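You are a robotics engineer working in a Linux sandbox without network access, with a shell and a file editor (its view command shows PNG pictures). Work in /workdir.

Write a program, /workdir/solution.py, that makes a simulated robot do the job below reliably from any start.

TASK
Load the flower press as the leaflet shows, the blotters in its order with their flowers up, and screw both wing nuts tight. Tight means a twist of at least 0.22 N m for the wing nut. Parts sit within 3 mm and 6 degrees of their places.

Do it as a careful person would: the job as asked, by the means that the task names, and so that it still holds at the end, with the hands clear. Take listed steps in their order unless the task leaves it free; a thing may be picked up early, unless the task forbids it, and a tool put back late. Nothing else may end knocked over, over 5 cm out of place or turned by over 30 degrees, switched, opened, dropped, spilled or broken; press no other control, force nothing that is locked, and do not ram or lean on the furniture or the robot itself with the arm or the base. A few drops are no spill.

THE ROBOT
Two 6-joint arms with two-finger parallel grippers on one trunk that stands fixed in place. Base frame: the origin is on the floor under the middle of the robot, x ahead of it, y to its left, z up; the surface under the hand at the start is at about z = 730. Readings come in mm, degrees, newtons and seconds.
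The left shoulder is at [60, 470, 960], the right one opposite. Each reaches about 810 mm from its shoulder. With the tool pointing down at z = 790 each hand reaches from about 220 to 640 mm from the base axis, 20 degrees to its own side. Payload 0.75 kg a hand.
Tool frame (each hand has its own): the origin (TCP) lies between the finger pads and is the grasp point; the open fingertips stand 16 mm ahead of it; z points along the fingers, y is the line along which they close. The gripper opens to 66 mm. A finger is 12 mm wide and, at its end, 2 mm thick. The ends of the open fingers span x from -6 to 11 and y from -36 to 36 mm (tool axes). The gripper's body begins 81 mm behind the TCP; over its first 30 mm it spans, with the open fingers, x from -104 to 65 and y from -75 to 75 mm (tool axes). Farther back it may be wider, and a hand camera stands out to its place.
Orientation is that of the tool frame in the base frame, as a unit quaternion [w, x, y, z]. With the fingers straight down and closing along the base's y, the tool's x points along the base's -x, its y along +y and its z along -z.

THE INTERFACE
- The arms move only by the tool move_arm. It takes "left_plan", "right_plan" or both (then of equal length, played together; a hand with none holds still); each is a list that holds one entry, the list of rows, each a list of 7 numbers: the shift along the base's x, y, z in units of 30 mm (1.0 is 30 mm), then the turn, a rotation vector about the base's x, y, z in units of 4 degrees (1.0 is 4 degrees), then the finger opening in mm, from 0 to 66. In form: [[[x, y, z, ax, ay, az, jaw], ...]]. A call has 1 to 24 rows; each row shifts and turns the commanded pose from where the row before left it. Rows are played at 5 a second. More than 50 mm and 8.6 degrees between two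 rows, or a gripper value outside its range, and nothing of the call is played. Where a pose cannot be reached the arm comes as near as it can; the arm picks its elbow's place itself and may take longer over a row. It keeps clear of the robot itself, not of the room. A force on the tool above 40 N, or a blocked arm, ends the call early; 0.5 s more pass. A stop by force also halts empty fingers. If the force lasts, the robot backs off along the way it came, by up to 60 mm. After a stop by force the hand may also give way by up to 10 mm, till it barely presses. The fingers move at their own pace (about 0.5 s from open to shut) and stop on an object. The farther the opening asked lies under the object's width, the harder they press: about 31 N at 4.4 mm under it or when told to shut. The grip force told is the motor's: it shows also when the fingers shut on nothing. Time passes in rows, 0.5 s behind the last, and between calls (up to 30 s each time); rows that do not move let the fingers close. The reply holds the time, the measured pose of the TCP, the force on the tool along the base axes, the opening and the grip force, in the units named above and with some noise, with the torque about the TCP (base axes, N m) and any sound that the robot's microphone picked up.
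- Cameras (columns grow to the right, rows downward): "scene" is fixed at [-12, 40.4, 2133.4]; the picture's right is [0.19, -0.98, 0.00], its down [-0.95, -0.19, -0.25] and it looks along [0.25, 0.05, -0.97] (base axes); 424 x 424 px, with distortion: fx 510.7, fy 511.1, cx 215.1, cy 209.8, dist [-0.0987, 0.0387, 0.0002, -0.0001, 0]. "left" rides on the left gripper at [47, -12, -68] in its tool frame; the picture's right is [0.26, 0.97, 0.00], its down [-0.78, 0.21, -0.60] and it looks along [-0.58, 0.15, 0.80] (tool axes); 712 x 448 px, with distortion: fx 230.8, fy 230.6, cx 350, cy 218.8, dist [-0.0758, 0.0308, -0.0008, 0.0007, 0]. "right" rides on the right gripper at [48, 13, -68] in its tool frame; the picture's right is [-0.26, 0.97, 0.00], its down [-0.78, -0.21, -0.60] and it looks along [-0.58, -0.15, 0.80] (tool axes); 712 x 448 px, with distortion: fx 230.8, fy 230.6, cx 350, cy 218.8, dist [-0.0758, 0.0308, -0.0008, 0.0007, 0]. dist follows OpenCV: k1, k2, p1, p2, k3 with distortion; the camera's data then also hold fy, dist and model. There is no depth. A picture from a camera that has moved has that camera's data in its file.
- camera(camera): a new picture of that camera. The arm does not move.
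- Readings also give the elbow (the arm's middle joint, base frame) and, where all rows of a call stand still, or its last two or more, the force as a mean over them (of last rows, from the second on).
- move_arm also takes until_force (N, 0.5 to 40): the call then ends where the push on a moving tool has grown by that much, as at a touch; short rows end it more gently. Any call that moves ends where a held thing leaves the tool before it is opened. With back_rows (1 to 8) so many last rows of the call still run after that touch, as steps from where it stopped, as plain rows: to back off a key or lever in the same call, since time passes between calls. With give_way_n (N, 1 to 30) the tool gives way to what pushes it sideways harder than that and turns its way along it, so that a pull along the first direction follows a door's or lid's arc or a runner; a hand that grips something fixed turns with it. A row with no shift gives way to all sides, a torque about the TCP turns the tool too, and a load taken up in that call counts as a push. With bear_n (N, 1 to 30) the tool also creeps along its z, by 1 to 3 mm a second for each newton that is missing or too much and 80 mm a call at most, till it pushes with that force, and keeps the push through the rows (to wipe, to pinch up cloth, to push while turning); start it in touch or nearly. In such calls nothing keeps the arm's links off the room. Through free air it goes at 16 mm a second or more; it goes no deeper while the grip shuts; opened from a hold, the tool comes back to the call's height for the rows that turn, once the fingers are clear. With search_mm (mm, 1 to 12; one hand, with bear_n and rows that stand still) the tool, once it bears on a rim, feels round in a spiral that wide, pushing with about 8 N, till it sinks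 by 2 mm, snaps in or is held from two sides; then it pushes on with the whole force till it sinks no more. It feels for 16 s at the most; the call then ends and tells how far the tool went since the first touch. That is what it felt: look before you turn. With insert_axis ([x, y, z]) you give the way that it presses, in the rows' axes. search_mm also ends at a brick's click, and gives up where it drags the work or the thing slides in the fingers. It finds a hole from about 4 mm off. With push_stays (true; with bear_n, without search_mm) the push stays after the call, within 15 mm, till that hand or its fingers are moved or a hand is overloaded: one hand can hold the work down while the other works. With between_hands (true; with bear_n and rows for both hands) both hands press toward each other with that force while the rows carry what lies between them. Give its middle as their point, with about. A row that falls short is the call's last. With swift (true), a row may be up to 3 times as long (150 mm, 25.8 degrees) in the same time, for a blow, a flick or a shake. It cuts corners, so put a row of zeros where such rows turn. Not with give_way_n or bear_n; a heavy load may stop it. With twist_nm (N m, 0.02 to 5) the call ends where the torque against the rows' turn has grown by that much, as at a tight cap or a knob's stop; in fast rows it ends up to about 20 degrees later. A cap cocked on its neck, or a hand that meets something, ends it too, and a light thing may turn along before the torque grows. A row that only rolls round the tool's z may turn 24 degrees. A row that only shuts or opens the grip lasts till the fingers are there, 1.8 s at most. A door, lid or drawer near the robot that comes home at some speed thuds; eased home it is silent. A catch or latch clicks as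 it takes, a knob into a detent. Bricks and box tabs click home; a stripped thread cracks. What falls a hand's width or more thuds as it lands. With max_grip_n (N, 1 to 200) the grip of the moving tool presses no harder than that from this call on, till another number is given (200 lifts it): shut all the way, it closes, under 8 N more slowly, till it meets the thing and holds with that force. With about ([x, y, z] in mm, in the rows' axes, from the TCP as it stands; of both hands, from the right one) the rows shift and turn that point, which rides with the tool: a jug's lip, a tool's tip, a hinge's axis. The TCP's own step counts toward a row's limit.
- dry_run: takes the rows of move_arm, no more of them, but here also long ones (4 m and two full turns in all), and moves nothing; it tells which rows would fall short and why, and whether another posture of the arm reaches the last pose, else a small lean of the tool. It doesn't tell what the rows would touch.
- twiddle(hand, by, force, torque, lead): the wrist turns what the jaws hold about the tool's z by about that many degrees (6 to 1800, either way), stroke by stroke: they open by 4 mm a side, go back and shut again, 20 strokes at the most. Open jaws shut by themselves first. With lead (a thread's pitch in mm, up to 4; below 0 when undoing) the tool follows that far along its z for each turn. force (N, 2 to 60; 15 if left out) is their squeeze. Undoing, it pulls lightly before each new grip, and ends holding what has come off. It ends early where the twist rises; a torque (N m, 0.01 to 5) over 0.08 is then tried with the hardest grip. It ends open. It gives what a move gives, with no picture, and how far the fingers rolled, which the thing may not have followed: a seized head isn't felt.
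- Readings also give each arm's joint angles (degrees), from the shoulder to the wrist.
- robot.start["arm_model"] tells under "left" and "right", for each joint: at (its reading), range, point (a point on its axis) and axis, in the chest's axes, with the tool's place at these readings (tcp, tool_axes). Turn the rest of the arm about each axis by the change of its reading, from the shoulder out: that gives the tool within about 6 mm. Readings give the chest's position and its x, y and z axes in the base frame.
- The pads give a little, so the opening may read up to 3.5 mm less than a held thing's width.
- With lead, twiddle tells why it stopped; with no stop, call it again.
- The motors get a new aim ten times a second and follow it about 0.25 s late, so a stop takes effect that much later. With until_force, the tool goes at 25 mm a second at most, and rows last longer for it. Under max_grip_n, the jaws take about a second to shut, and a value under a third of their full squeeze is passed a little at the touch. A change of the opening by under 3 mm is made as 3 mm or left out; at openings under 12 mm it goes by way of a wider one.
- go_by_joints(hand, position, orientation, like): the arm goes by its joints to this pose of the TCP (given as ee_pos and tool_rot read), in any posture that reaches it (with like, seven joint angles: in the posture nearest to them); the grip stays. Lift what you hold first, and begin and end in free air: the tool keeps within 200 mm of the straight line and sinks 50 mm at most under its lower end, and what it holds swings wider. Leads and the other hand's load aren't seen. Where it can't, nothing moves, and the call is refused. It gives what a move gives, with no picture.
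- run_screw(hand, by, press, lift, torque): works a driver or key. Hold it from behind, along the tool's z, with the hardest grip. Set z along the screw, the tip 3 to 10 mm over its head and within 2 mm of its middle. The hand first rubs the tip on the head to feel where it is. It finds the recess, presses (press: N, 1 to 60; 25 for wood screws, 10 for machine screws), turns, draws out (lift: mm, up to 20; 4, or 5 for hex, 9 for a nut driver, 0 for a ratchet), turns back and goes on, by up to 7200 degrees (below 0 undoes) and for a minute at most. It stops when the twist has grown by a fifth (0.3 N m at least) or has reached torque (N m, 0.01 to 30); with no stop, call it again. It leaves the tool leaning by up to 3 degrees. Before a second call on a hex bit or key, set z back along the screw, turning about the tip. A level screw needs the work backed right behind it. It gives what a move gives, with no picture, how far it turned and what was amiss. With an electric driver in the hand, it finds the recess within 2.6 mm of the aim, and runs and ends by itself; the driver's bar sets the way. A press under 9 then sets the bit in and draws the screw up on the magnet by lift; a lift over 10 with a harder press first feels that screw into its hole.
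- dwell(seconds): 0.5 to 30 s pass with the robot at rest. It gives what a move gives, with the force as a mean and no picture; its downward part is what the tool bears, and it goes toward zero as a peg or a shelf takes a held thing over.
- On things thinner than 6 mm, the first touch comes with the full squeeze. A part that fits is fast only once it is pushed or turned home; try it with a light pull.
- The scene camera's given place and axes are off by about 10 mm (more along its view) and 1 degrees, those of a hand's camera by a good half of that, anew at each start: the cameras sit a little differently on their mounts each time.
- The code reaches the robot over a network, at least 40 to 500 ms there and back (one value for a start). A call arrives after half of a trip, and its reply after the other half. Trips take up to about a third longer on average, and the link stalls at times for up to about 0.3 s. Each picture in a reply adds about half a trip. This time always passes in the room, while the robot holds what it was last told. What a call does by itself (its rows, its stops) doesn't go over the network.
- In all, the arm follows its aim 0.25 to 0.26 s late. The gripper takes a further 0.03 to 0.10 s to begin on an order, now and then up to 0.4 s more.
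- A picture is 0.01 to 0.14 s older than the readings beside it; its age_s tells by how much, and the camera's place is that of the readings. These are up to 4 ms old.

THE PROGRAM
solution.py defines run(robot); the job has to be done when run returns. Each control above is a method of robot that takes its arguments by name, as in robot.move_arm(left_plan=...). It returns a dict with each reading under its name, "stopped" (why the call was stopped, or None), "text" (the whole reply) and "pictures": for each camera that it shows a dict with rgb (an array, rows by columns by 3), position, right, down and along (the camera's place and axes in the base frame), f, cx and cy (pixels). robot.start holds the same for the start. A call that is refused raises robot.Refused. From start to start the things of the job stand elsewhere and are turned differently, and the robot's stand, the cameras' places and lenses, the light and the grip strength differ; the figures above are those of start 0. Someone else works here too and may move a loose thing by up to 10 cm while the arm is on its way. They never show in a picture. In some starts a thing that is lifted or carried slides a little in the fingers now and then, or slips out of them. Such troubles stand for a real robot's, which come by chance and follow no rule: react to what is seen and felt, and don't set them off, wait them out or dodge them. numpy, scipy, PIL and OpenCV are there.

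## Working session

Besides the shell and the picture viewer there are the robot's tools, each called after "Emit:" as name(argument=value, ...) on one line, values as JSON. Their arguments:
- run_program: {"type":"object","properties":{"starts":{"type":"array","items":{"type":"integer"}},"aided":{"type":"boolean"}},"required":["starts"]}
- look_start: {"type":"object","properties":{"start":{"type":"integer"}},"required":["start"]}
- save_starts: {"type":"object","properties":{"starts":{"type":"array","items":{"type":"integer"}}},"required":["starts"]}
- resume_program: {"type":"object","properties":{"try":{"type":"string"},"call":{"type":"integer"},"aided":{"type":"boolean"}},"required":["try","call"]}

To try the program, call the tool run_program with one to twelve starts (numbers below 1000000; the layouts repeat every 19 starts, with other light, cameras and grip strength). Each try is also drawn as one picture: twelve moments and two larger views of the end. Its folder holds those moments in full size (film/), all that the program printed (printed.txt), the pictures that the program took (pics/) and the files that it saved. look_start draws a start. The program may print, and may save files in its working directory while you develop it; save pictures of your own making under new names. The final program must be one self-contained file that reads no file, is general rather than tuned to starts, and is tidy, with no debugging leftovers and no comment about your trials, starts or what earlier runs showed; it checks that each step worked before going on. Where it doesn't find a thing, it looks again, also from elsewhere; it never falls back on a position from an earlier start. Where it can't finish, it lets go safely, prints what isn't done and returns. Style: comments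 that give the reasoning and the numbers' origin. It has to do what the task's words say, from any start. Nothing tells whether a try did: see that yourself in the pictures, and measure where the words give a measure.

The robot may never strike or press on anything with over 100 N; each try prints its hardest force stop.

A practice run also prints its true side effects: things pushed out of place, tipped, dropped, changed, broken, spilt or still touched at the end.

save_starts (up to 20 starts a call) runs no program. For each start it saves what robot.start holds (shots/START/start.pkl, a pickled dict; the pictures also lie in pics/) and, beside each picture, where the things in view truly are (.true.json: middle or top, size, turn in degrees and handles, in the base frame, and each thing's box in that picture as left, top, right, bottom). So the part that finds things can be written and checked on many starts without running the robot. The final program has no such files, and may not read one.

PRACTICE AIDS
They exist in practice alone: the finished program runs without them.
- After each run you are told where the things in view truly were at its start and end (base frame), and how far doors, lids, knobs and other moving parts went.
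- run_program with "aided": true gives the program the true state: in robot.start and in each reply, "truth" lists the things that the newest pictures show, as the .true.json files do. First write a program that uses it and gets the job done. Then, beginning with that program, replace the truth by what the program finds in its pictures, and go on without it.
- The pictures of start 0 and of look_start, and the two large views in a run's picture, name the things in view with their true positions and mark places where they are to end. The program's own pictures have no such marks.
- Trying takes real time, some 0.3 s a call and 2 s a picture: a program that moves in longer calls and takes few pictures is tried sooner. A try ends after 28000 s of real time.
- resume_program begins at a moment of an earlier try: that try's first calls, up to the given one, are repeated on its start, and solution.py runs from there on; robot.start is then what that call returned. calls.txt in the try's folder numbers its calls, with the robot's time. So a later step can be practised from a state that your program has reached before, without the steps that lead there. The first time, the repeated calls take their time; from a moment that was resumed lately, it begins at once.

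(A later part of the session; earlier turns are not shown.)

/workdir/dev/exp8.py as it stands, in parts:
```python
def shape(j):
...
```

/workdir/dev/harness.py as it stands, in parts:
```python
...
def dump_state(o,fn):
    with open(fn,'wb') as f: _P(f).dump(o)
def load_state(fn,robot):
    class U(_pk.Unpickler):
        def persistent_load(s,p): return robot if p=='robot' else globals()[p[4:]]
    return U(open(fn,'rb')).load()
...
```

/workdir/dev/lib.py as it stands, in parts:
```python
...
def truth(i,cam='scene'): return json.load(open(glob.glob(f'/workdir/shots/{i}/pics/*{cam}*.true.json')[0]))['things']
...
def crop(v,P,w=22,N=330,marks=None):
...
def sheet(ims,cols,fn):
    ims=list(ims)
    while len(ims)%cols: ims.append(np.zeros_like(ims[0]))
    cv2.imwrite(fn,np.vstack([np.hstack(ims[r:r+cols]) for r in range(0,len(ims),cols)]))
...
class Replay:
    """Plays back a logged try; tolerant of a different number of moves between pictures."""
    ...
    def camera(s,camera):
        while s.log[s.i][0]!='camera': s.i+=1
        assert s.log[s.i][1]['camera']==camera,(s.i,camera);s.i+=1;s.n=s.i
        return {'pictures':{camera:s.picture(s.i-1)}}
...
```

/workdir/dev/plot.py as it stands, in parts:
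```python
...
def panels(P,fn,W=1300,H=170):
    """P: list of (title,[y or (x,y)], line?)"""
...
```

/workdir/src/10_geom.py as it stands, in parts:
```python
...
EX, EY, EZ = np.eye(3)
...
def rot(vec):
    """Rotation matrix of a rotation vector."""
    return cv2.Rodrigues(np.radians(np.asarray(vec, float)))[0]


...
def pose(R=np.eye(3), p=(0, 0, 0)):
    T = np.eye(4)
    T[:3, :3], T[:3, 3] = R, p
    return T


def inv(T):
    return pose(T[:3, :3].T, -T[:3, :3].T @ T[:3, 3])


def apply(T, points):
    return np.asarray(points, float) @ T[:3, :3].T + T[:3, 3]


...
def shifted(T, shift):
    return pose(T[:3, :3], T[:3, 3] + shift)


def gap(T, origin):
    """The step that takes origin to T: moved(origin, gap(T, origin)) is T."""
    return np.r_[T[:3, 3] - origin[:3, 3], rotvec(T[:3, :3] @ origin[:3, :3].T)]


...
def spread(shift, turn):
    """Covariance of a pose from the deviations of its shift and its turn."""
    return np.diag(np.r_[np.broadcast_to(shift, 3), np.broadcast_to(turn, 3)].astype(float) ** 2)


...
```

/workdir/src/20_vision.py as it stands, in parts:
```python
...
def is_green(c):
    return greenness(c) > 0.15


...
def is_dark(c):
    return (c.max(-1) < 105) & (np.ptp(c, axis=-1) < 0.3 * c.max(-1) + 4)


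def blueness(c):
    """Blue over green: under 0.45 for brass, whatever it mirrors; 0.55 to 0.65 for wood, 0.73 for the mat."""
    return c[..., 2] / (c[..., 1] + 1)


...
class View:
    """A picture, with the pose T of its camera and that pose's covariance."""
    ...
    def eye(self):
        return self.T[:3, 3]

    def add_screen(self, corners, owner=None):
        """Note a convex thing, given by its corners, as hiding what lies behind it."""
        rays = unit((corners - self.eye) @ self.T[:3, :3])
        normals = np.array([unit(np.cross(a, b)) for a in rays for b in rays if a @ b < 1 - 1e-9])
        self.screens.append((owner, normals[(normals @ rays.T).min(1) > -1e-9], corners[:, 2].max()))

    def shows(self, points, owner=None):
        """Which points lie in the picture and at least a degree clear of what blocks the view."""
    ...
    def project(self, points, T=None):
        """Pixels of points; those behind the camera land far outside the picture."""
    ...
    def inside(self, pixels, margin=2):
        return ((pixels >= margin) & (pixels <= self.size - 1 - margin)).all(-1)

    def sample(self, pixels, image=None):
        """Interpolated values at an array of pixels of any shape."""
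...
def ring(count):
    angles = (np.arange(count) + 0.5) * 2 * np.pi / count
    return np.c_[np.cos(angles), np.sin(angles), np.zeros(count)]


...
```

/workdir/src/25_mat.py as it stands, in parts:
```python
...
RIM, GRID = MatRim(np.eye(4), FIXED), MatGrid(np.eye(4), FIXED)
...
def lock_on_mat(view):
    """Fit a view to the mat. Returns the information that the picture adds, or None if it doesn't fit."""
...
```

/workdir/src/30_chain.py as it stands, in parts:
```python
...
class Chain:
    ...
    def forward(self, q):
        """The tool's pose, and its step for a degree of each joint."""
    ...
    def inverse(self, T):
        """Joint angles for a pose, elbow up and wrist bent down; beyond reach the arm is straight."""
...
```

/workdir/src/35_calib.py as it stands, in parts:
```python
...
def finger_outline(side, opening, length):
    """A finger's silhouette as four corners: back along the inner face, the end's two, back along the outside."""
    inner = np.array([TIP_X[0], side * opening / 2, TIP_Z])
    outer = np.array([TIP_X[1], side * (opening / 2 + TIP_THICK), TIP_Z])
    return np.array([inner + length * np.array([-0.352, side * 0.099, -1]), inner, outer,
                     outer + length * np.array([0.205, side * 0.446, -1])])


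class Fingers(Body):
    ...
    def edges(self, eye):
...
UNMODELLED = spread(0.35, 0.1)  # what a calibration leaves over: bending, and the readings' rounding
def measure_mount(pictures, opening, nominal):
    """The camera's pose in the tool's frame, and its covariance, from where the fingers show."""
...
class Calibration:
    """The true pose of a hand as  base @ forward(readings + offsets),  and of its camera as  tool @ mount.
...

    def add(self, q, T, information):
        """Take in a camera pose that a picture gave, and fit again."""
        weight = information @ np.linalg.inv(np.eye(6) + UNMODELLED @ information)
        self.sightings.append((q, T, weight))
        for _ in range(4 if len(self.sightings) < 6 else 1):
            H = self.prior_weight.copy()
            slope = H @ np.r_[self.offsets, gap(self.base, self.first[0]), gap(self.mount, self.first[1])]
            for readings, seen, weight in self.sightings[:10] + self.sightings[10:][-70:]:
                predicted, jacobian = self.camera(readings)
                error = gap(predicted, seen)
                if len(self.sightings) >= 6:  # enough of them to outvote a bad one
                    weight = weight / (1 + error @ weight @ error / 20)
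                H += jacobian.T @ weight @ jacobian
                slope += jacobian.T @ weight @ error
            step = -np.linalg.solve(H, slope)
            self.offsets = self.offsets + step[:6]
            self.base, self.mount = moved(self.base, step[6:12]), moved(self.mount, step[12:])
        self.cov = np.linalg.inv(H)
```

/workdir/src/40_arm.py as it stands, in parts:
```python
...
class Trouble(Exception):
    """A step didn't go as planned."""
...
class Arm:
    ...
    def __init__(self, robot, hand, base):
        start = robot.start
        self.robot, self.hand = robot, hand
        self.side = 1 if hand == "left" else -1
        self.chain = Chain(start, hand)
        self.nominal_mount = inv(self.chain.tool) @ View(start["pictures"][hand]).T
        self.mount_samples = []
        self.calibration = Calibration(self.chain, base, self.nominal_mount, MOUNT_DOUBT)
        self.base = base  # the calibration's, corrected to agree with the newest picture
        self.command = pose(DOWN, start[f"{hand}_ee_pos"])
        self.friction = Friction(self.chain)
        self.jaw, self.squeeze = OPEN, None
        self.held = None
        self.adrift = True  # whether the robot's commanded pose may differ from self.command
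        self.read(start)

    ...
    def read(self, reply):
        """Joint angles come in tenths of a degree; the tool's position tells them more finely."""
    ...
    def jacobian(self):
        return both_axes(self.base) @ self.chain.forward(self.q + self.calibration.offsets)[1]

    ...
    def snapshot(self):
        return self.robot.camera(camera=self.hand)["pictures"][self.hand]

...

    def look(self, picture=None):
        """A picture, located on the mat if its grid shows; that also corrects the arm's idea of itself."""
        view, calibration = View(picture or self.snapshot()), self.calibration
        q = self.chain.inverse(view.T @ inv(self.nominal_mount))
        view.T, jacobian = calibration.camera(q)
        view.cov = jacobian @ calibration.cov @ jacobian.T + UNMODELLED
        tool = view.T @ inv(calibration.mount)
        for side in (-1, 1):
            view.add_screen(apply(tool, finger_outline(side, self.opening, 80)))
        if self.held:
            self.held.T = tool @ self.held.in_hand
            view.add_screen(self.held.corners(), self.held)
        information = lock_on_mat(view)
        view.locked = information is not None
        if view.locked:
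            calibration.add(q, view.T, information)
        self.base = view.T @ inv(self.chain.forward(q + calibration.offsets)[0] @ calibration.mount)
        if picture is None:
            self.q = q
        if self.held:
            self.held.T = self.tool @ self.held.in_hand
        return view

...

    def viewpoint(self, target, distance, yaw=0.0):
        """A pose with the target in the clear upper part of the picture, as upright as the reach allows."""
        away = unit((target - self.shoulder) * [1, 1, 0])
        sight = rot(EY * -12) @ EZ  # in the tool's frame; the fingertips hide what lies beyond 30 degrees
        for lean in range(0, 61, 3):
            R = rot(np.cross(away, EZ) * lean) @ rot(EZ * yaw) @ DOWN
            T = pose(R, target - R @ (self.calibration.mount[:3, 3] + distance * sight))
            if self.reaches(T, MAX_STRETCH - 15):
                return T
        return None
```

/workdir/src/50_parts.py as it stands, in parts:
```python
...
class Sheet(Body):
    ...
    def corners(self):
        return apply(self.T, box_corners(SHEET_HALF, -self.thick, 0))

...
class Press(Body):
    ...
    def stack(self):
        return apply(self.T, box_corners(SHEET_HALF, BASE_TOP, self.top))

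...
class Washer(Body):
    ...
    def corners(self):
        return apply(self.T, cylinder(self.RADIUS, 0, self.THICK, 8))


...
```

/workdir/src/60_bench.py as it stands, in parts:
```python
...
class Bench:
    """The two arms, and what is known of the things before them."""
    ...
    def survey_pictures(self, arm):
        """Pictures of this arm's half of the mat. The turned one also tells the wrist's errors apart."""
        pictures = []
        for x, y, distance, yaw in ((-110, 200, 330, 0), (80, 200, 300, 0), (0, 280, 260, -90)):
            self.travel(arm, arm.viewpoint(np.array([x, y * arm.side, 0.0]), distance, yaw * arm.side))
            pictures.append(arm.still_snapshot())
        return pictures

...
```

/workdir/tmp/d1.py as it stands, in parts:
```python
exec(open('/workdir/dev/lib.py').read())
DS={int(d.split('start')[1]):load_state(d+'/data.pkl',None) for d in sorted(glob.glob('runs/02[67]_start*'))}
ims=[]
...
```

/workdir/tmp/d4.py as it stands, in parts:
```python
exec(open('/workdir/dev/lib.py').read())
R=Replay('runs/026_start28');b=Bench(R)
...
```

View /workdir/tmp/a.png

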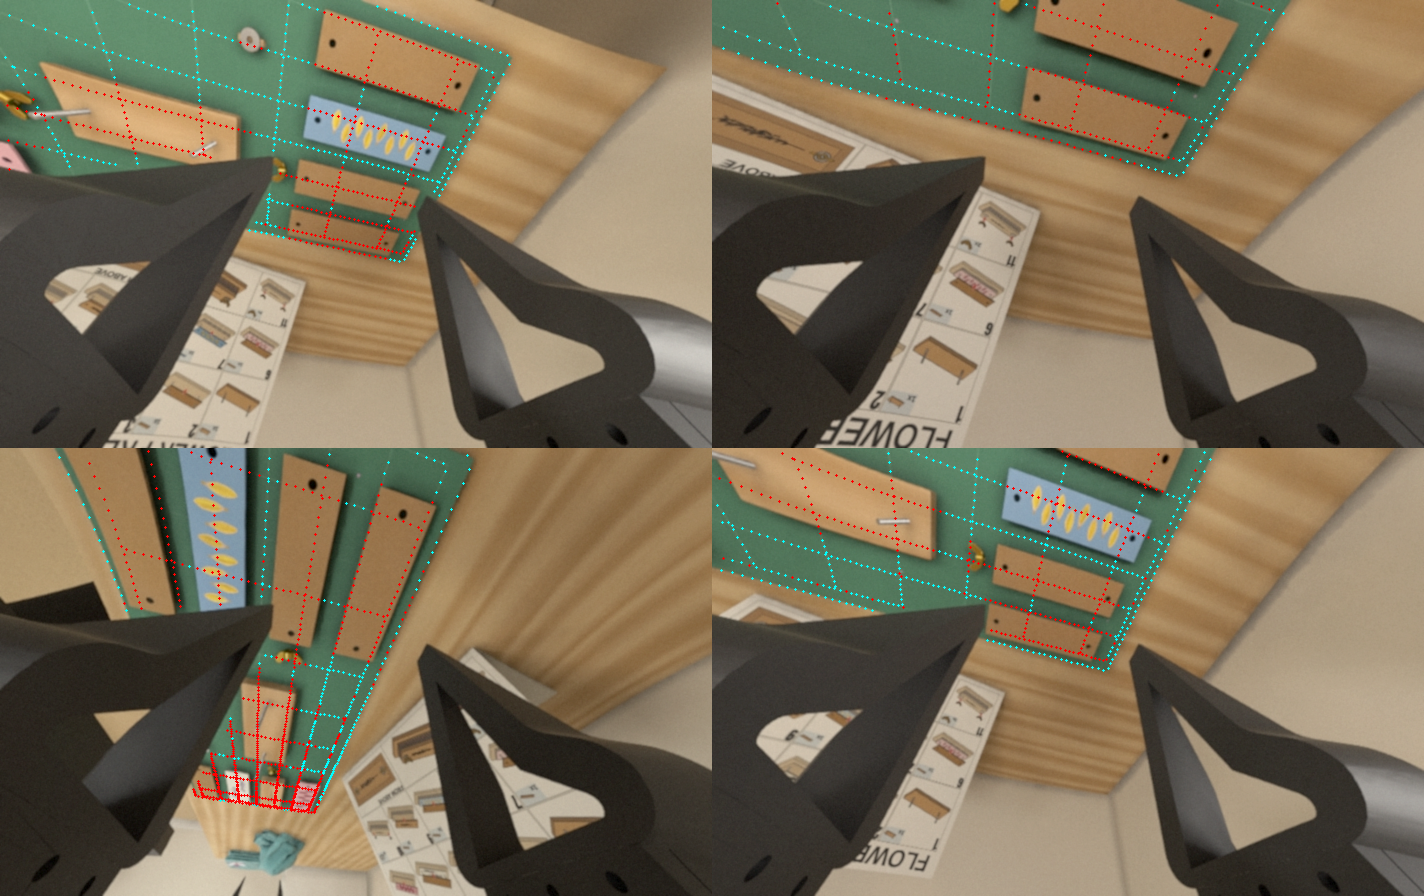

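```bash
cd /workdir && python3 - <<'E'
s=open('src/40_arm.py').read()
a=s.index('    def look(self, picture=None):');b=s.index('    def viewpoint(')
s=s[:a]+'''    def locate(self, picture, doubt=UNMODELLED):
        """A picture as a view, locked on the mat if its grid shows; also its joint angles, and what it tells."""
        view, calibration = View(picture), self.calibration
        q = self.chain.inverse(view.T @ inv(self.nominal_mount))
        view.T, jacobian = calibration.camera(q)
        view.cov = jacobian @ calibration.cov @ jacobian.T + doubt
        tool = view.T @ inv(calibration.mount)
        for side in (-1, 1):
            view.add_screen(apply(tool, finger_outline(side, self.opening, 80)))
        if self.held:
            self.held.T = tool @ self.held.in_hand
            view.add_screen(self.held.corners(), self.held)
        return view, q, lock_on_mat(view)

    def look(self, picture=None):
        """A new view; it also corrects the arm's idea of itself."""
        view, q, information = self.locate(picture or self.snapshot())
        view.locked = information is not None
        if view.locked:
            self.calibration.add([(q, view.T, information)])
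        self.base = view.T @ inv(self.chain.forward(q + self.calibration.offsets)[0] @ self.calibration.mount)
        if picture is None:
            self.q = q
        if self.held:
            self.held.T = self.tool @ self.held.in_hand
        return view

    def calibrate(self, pictures, base):
        """Start the calibration from pictures of the mat taken with open, empty fingers.

        The guess for the base may be 70 mm off, and a lock reaches some 40; so guesses round it are tried too.
        """
        mount = measure_mount(pictures, self.opening, self.nominal_mount)
        for shift in [np.zeros(3), *(45 * ring(8))]:
            self.calibration = Calibration(self.chain, shifted(base, shift), *mount)
            if sum(self.look(picture).locked for picture in pictures) >= len(pictures) / 2:
                break
        else:
            raise Trouble(f"the {self.hand} camera doesn't find the mat")
        # The first locks had little to go by: do each again, loosely tied to what all of them gave.
        again = [found for found in (self.locate(picture, spread(1.5, 0.5)) for picture in pictures)
                 if found[2] is not None]
        self.calibration.sightings = []
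        self.calibration.add([(q, view.T, information) for view, q, information in again])
        self.base = self.calibration.base
        return [view for view, _, _ in again]

'''+s[b:]
open('src/40_arm.py','w').write(s)
s=open('src/35_calib.py').read()
s=s.replace('''    def add(self, q, T, information):
        """Take in a camera pose that a picture gave, and fit again."""
        weight = information @ np.linalg.inv(np.eye(6) + UNMODELLED @ information)
        self.sightings.append((q, T, weight))
''','''    def add(self, sightings):
        """Take in what pictures gave, (readings, camera pose, information), and fit again."""
        for q, T, information in sightings:
            self.sightings.append((q, T, information @ np.linalg.inv(np.eye(6) + UNMODELLED @ information)))
''')
open('src/35_calib.py','w').write(s)
E
cat > tmp/d3.py <<'E'
exec(open('/workdir/dev/lib.py').read())
for d in sorted(glob.glob('runs/02[67]_start*'))[int(sys.argv[1])::2]:
    R=Replay(d);b=Bench(R);out=[];V=[]
    arms=sorted(b.arms,key=lambda arm: arm.side * arm.tool[1, 3]);base=arms[0].base
    if d[-2:]=='19': base=shifted(base,[-70,50,0])
    if d[-2:]=='20': base=shifted(base,[60,-60,0])
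    for k,arm in enumerate(arms):
        W=arm.calibrate(b.survey_pictures(arm)+[R.start['pictures'][arm.hand]],base);base=arm.base;V+=W
        for v in W:
            S=np.vstack([e[1] for e in GRID.edges(v.eye)]);bare=is_green(v.sample(v.project(S[v.shows(S)]))).sum()
            out.append('%d(%d)'%(100*v.dbg[0]/bare,v.dbg[2]))
        out.append('|')
    print(d[-2:],gap(arms[0].base,arms[1].base).round(1),*out)
    dump_state(V,d+'/survey.pkl')
E
time (python3 tmp/d3.py 0 & python3 tmp/d3.py 1; wait)
```

```text
19 [-2.8 -4.2  5.4 -0.5 -0.2  1.4] 80(0) 95(0) 60(0) 81(0) | 64(0) 84(0) 48(0) 64(0) |
21 [-7.8 -8.8  6.7 -0.3  0.1  0.5] 65(0) 88(0) 52(0) 69(0) | 78(0) 83(0) 63(0) 75(0) |
23 [-9.1 10.8 -0.7  0.7  0.4 -0.7] 57(0) 84(0) 44(0) 51(0) | 69(0) 87(0) 50(0) 66(0) |
25 [ 5.7 -4.1  3.1 -0.1 -0.1  0.3] 86(0) 94(0) 62(0) 81(0) | 80(0) 87(0) 63(0) 87(0) |
27 [-2.5  5.1 -4.8  0.3 -0.5 -0.5] 78(0) 92(0) 60(0) 77(0) | 82(0) 93(0) 56(0) 78(0) |
29 [ 1.2 -3.5  3.4 -0.   0.1 -0. ] 84(0) 96(0) 62(0) 77(0) | 83(0) 94(0) 67(0) 94(0) |
32 [15.1 -3.6  4.7  0.  -0.  -0.7] 68(0) 91(0) 52(0) 72(0) | 62(0) 83(1) 52(0) 57(0) |
34 [ -6.7 -13.5  -0.6  -0.3  -0.2  -0.1] 75(0) 80(0) 54(0) 53(0) | 81(0) 95(0) 63(0) 83(0) |
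20 [12.8 -2.9 -1.   0.2 -0.3 -1.3] 79(0) 94(0) 64(0) 75(0) | 83(0) 92(0) 65(0) 88(0) |
22 [ 3.7 -8.   0.8 -0.2 -0.  -0.3] 81(0) 90(0) 54(0) 78(0) | 69(0) 89(0) 51(0) 72(0) |
24 [ 3.5  6.2 -2.5  0.2  0.   0.5] 87(0) 94(0) 62(0) 79(0) | 80(0) 92(0) 57(0) 86(0) |
26 [-9.3  6.7 -4.5  0.5  0.1 -0.5] 67(0) 93(0) 64(0) 61(0) | 76(0) 91(0) 53(0) 74(0) |
28 [-20.9 -14.1   2.9  -0.3   0.2   0.7] 79(0) 97(0) 61(0) 74(0) | 75(0) 91(0) 39(0) 82(0) |
30 [-8.8 -8.4 -1.1 -0.4 -0.2  0.4] 87(0) 85(0) 66(0) 83(0) | 82(0) 92(0) 56(0) 80(0) |
33 [-10.3  -7.3   3.5  -0.2   0.5  -0.1] 82(0) 87(0) 57(0) 78(0) | 79(0) 87(0) 64(0) 89(0) |
37 [ 9.6 -3.   6.3 -0.  -0.2  0.2] 80(0) 86(0) 56(0) 76(0) | 82(0) 90(0) 63(0) 85(0) |
real	1m14.238s
user	2m12.054s
sys	0m7.970s
```

```bash
cd /workdir && cat > tmp/d5.py <<'E'
exec(open('/workdir/dev/lib.py').read())
LEAF={19:(685,-19,-96),20:(701,-51,-94),21:(755,12,-79),22:(742,53,-97),23:(760,9,-92),24:(761,51,-80),25:(768,34,-74),26:(771,34,-84),27:(750,-16,-80),28:(764,43,-101),30:(777,111,-94),33:(750,-61,-95),34:(785,-50,-88),37:(716,73,-102)}
DS={int(d.split('start')[1]):d for d in sorted(glob.glob('runs/02[67]_start*'))}
for i in range(19):
    for c in ('scene','left','right'):
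        for t in truth(i,c):
            if 'leaf' in t['name'] and i<2: print(t)
ims=[]
for s in (21,25,30,37):
    D=load_state(DS[s]+'/data.pkl',None);tr=D['truth'];m=np.array([t for t in tr if 'craft' in t['name']][0]['centre'],float)
    x,y,yaw=LEAF[s];T=pose(rot(EZ*(yaw+90))@rot(EY*25),np.array([x,y,863.])-m)
    u,w=np.meshgrid(np.arange(240,-240,-1.),np.arange(175,-175,-1.))
    P=apply(T,np.stack([0*u,u,w],-1))
    for v in [D['leaf'][0],D['leaf'][-1],D['survey'][0]]:
        ims.append(np.clip(v.sample(v.project(P))[:,:,::-1],0,255).astype(np.uint8))
sheet(ims,3,'tmp/a.png')
E
python3 tmp/d5.py
```

```text
{'name': 'flower press leaflet', 'centre': [701.0, -51.0, 863.0], 'size': [420.0, 193.0, 265.0], 'yaw': -94.0, 'tilt': 0, 'foot_top_z': [730.0, 995.0], 'box': [226, 35, 390, 185]}
{'name': 'flower press leaflet', 'centre': [701.0, -51.0, 863.0], 'size': [420.0, 193.0, 265.0], 'yaw': -94.0, 'tilt': 0, 'foot_top_z': [730.0, 995.0], 'box': [43, 173, 303, 409]}
{'name': 'flower press leaflet', 'centre': [701.0, -51.0, 863.0], 'size': [420.0, 193.0, 265.0], 'yaw': -94.0, 'tilt': 0, 'foot_top_z': [730.0, 995.0], 'box': [301, 240, 576, 430]}
```

View /workdir/tmp/a.png

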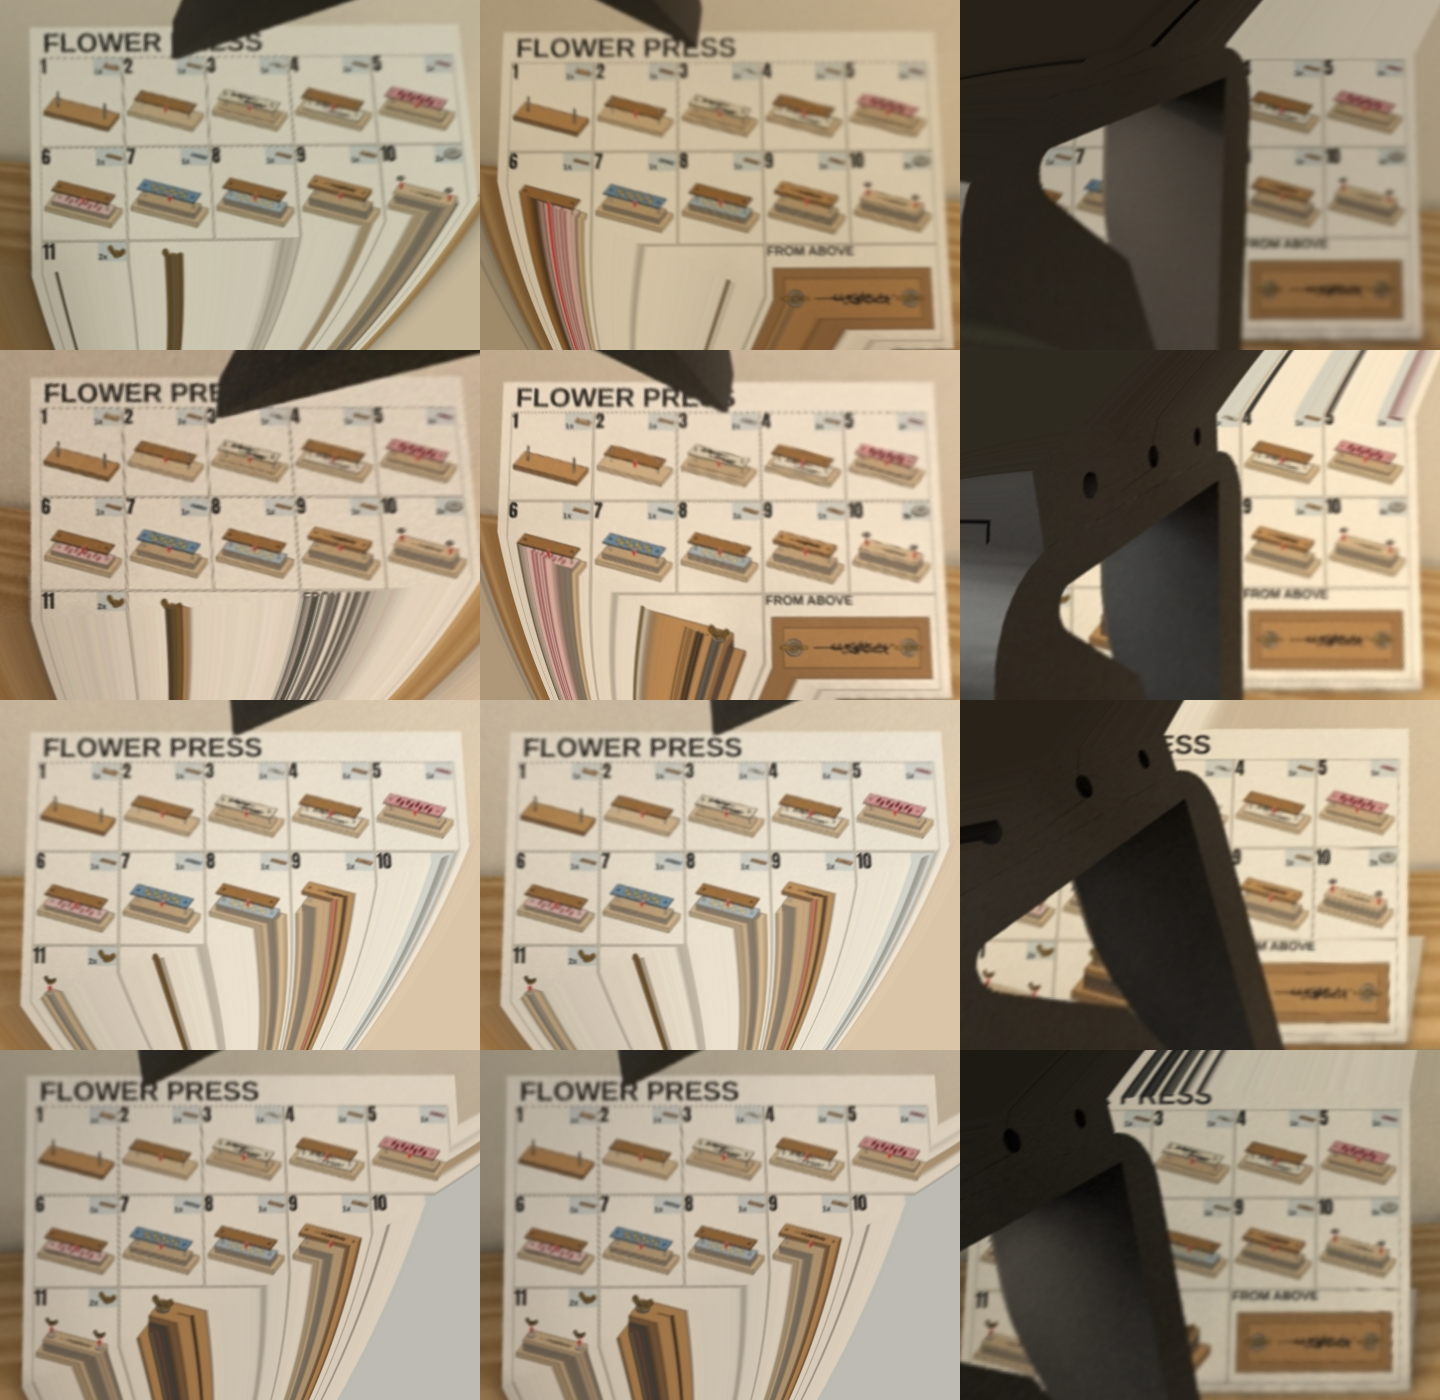

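```bash
cd /workdir && cat > src/55_leaflet.py <<'E'
# ---------------------------------------------------------------- the leaflet
# It leans back behind the mat. Its first two rows hold five panels each, and every panel draws the next
# part floating over the stack: base, card, blotter, card, blotter, card, blotter, card, top board, washers.

LEAFLET_MIDDLE = np.array([320.0, -20.0, 170.0])  # roughly; the search below reaches 250 mm to either side
LEAFLET_LEAN = 27.0
PANEL = np.array([81.0, 86.0])  # mm; places in a panel count rightward and downward from its corner
BLOTTER_PANELS = (3, 5, 7)
LEAFLET_STEP = 2.0  # mm a pixel


def panel_mask(numbers, middle, size):
    """An ellipse, slanted as the drawings are, in each of these panels."""
    mask = np.zeros(tuple((PANEL * [5, 2] / LEAFLET_STEP).astype(int)[::-1]), np.uint8)
    for number in numbers:
        corner = PANEL * [(number - 1) % 5, (number - 1) // 5]
        cv2.ellipse(mask, (tuple((corner + middle) / LEAFLET_STEP), tuple(np.divide(size, LEAFLET_STEP)), 14), 1, -1)
    return mask > 0


def read_leaflet(view):
    """The blotters' colours in the leaflet's order, or None if this view doesn't tell them clearly."""
    paper = cv2.blur(cv2.dilate(view.smooth, np.ones((31, 31))), (31, 31))
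    tint = view.smooth / (paper + 1)  # 1 on bare paper, in any light
    drawings = panel_mask(range(1, 11), (42, 53), (62, 24))
    blank = ~panel_mask(range(1, 11), (42, 53), (84, 50)) & ~panel_mask(range(1, 11), (70, 9), (40, 30))
    pattern = np.float32(drawings / drawings.sum() - blank / blank.sum())
    right, down = np.meshgrid(np.arange(-450, 450, LEAFLET_STEP), np.arange(-130, 130, LEAFLET_STEP))
    best = (-1.0,)
    for depth in range(-75, 76, 25):
        for yaw in range(-20, 21, 5):
            T = pose(rot(EZ * yaw) @ rot(EY * LEAFLET_LEAN), LEAFLET_MIDDLE + depth * EX)
            points = apply(T, np.stack([0 * right, -right, -down], -1))
            pixels = view.project(points)
            colours = view.sample(pixels, tint)
            colours[~view.inside(pixels) | is_dark(view.sample(pixels, paper))] = np.nan
            ink = np.clip(np.nan_to_num(1 - colours.min(-1)), 0, 0.5)
            _, score, _, (column, row) = cv2.minMaxLoc(cv2.matchTemplate(ink, pattern, cv2.TM_CCORR))
            if score > best[0]:
                best = score, colours[row:row + pattern.shape[0], column:column + pattern.shape[1]]
    red, green, blue = np.transpose([best[1][panel_mask([number], (45, 43), (46, 11))].mean(0)
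                                     for number in BLOTTER_PANELS])
    pinkness, blueish = red - 2 * green + blue, blue - red
    view.dbg=(best[0],pinkness,blueish,best[1]) #DEV
    pink_at, blue_at = pinkness.argmax(), blueish.argmax()
    margins = [np.diff(np.sort(values))[-1] for values in (pinkness, blueish)]
    if best[0] > 0.2 and pink_at != blue_at and all(margin > 0.1 for margin in margins):
        return ["pink" if k == pink_at else "blue" if k == blue_at else "white" for k in range(3)]
    return None
E
cat > tmp/d6.py <<'E'
exec(open('/workdir/dev/lib.py').read())
DS={int(d.split('start')[1]):d for d in sorted(glob.glob('runs/02[67]_start*'))}
ims=[]
for s,d in DS.items():
    D=load_state(d+'/data.pkl',None)
    for v in D['leaf']:
        t=time.time();r=read_leaflet(v);print(s,r,'%.2f'%v.dbg[0],v.dbg[1],v.dbg[2],'%.1f'%(time.time()-t))
        im=np.nan_to_num(v.dbg[3][:,:,::-1]*255).clip(0,255).astype(np.uint8);im=cv2.resize(im,None,fx=2,fy=2,interpolation=cv2.INTER_CUBIC)
        for m,c in ((panel_mask((3,5,7),(45,43),(46,11)),(0,255,0)),(panel_mask(range(1,11),(42,53),(84,50)),(255,0,0))):
            cs=cv2.findContours(cv2.resize(m.astype(np.uint8),None,fx=2,fy=2,interpolation=0),cv2.RETR_LIST,cv2.CHAIN_APPROX_NONE)[0];cv2.drawContours(im,cs,-1,c,1)
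        ims.append(im)
sheet(ims[:28],4,'tmp/a.png')
E
python3 tmp/d6.py
```

```text
19 None 0.27 [-0.   -0.   -0.01] [-0.21 -0.25 -0.23] 3.7
19 ['white', 'pink', 'blue'] 0.37 [-0.01  0.2  -0.02] [-0.06 -0.18  0.07] 3.9
20 None 0.29 [-0.    0.01 -0.01] [-0.3  -0.31 -0.26] 3.6
20 ['white', 'pink', 'blue'] 0.36 [-0.02  0.16 -0.04] [-0.05 -0.13  0.06] 3.7
21 ['white', 'pink', 'blue'] 0.37 [-0.02  0.18 -0.02] [-0.04 -0.14  0.07] 3.5
21 ['white', 'pink', 'blue'] 0.36 [-0.02  0.16 -0.02] [-0.07 -0.2   0.06] 3.8
22 None 0.31 [-0.   -0.01 -0.01] [-0.33 -0.32 -0.31] 3.9
22 ['white', 'pink', 'blue'] 0.34 [-0.04  0.22 -0.02] [-0.14 -0.23  0.02] 3.9
23 None 0.27 [-0. -0.  0.] [-0.23 -0.28 -0.21] 3.9
23 ['white', 'pink', 'blue'] 0.29 [-0.02  0.15 -0.03] [-0.13 -0.27  0.02] 3.4
24 ['white', 'pink', 'blue'] 0.37 [-0.03  0.2  -0.03] [-0.07 -0.19  0.06] 3.1
24 ['white', 'pink', 'blue'] 0.34 [-0.03  0.19 -0.04] [-0.06 -0.16  0.08] 3.2
25 ['white', 'pink', 'blue'] 0.36 [-0.02  0.17 -0.03] [-0.06 -0.15  0.05] 4.4
25 ['white', 'pink', 'blue'] 0.36 [-0.02  0.17 -0.03] [-0.06 -0.15  0.07] 3.2
26 ['white', 'pink', 'blue'] 0.37 [-0.02  0.16 -0.01] [-0.08 -0.19  0.07] 3.3
26 ['white', 'pink', 'blue'] 0.37 [-0.02  0.18 -0.01] [-0.06 -0.15  0.08] 3.4
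27 ['white', 'pink', 'blue'] 0.33 [-0.02  0.21 -0.02] [-0.06 -0.17  0.07] 4.5
27 ['white', 'pink', 'blue'] 0.36 [-0.01  0.19 -0.03] [-0.06 -0.16  0.08] 3.4
28 None 0.27 [-0.   -0.01 -0.01] [-0.28 -0.25 -0.21] 4.4
28 ['white', 'pink', 'blue'] 0.36 [-0.02  0.19 -0.03] [-0.08 -0.19  0.07] 4.3
29 None 0.29 [-0.02   nan -0.04] [-0.05   nan  0.06] 4.4
29 ['white', 'pink', 'blue'] 0.37 [-0.02  0.2  -0.03] [-0.07 -0.17  0.07] 3.4
30 ['white', 'pink', 'blue'] 0.30 [-0.01  0.19 -0.03] [-0.05 -0.15  0.06] 3.3
32 None 0.29 [-0.   -0.   -0.01] [-0.21 -0.26 -0.22] 4.4
32 ['white', 'pink', 'blue'] 0.37 [-0.01  0.18 -0.02] [-0.08 -0.18  0.08] 3.8
33 None 0.30 [-0.01 -0.   -0.01] [-0.27 -0.28 -0.23] 4.1
33 ['white', 'pink', 'blue'] 0.36 [-0.02  0.16 -0.03] [-0.05 -0.13  0.06] 4.3
34 None 0.23 [-0.01 -0.01 -0.01] [-0.26 -0.29 -0.15] 4.3
37 ['white', 'pink', 'blue'] 0.32 [-0.02  0.22 -0.02] [-0.05 -0.17  0.07] 4.3
```

View /workdir/tmp/a.png

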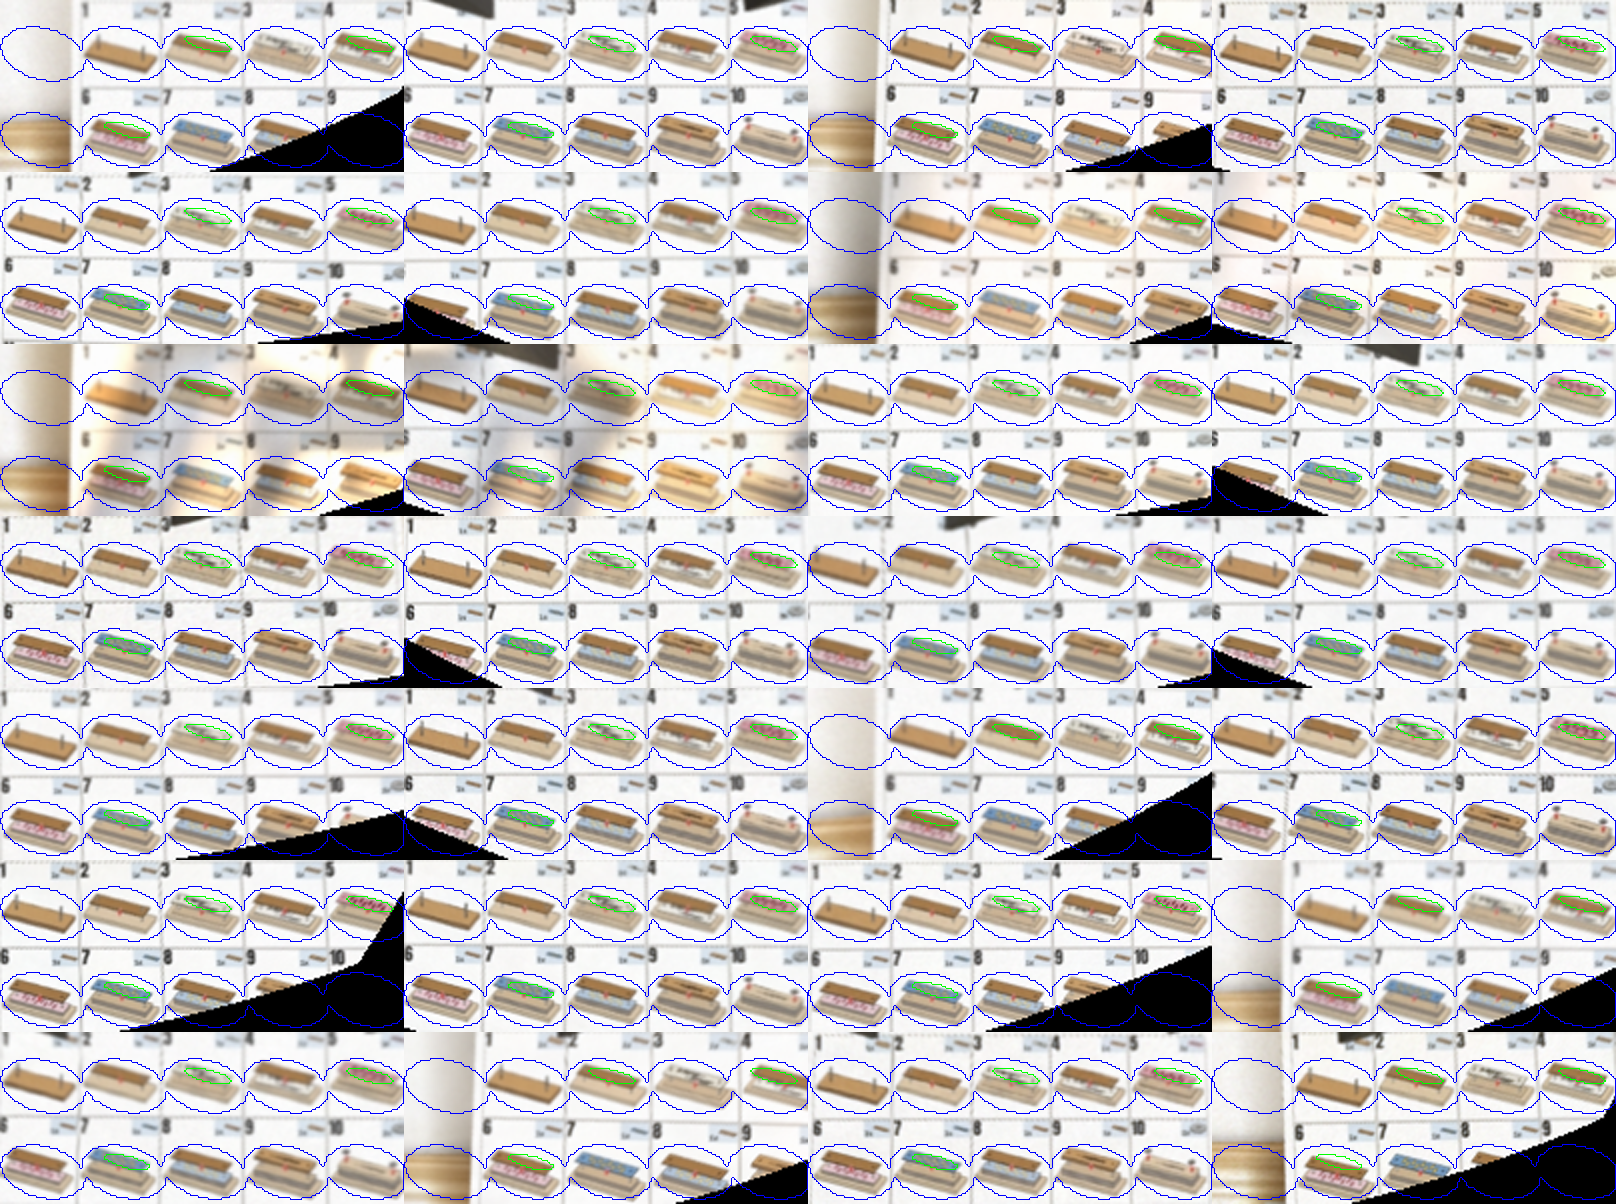

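```bash
cd /workdir && cat > tmp/d7.py <<'E'
exec(open('/workdir/dev/lib.py').read())
DS={int(d.split('start')[1]):d for d in sorted(glob.glob('runs/02[67]_start*'))}
ims=[];ALL=[]
for s,d in DS.items():
    D=load_state(d+'/data.pkl',None)
    for t,p,V in D['nuts']:
        v=V[0];a=crop(v,p,30,130);b=a.astype(np.float32)[:,:,::-1];bl=blueness(b)
        ims.append(np.hstack([a,cv2.applyColorMap((np.clip((bl-.1)/.7,0,1)*255).astype(np.uint8),cv2.COLORMAP_JET)]));cv2.putText(ims[-1],str(s),(2,12),0,.45,(255,255,255))
sheet(ims,6,'tmp/a.png')
E
python3 tmp/d7.py
```

```text
(no output)
```

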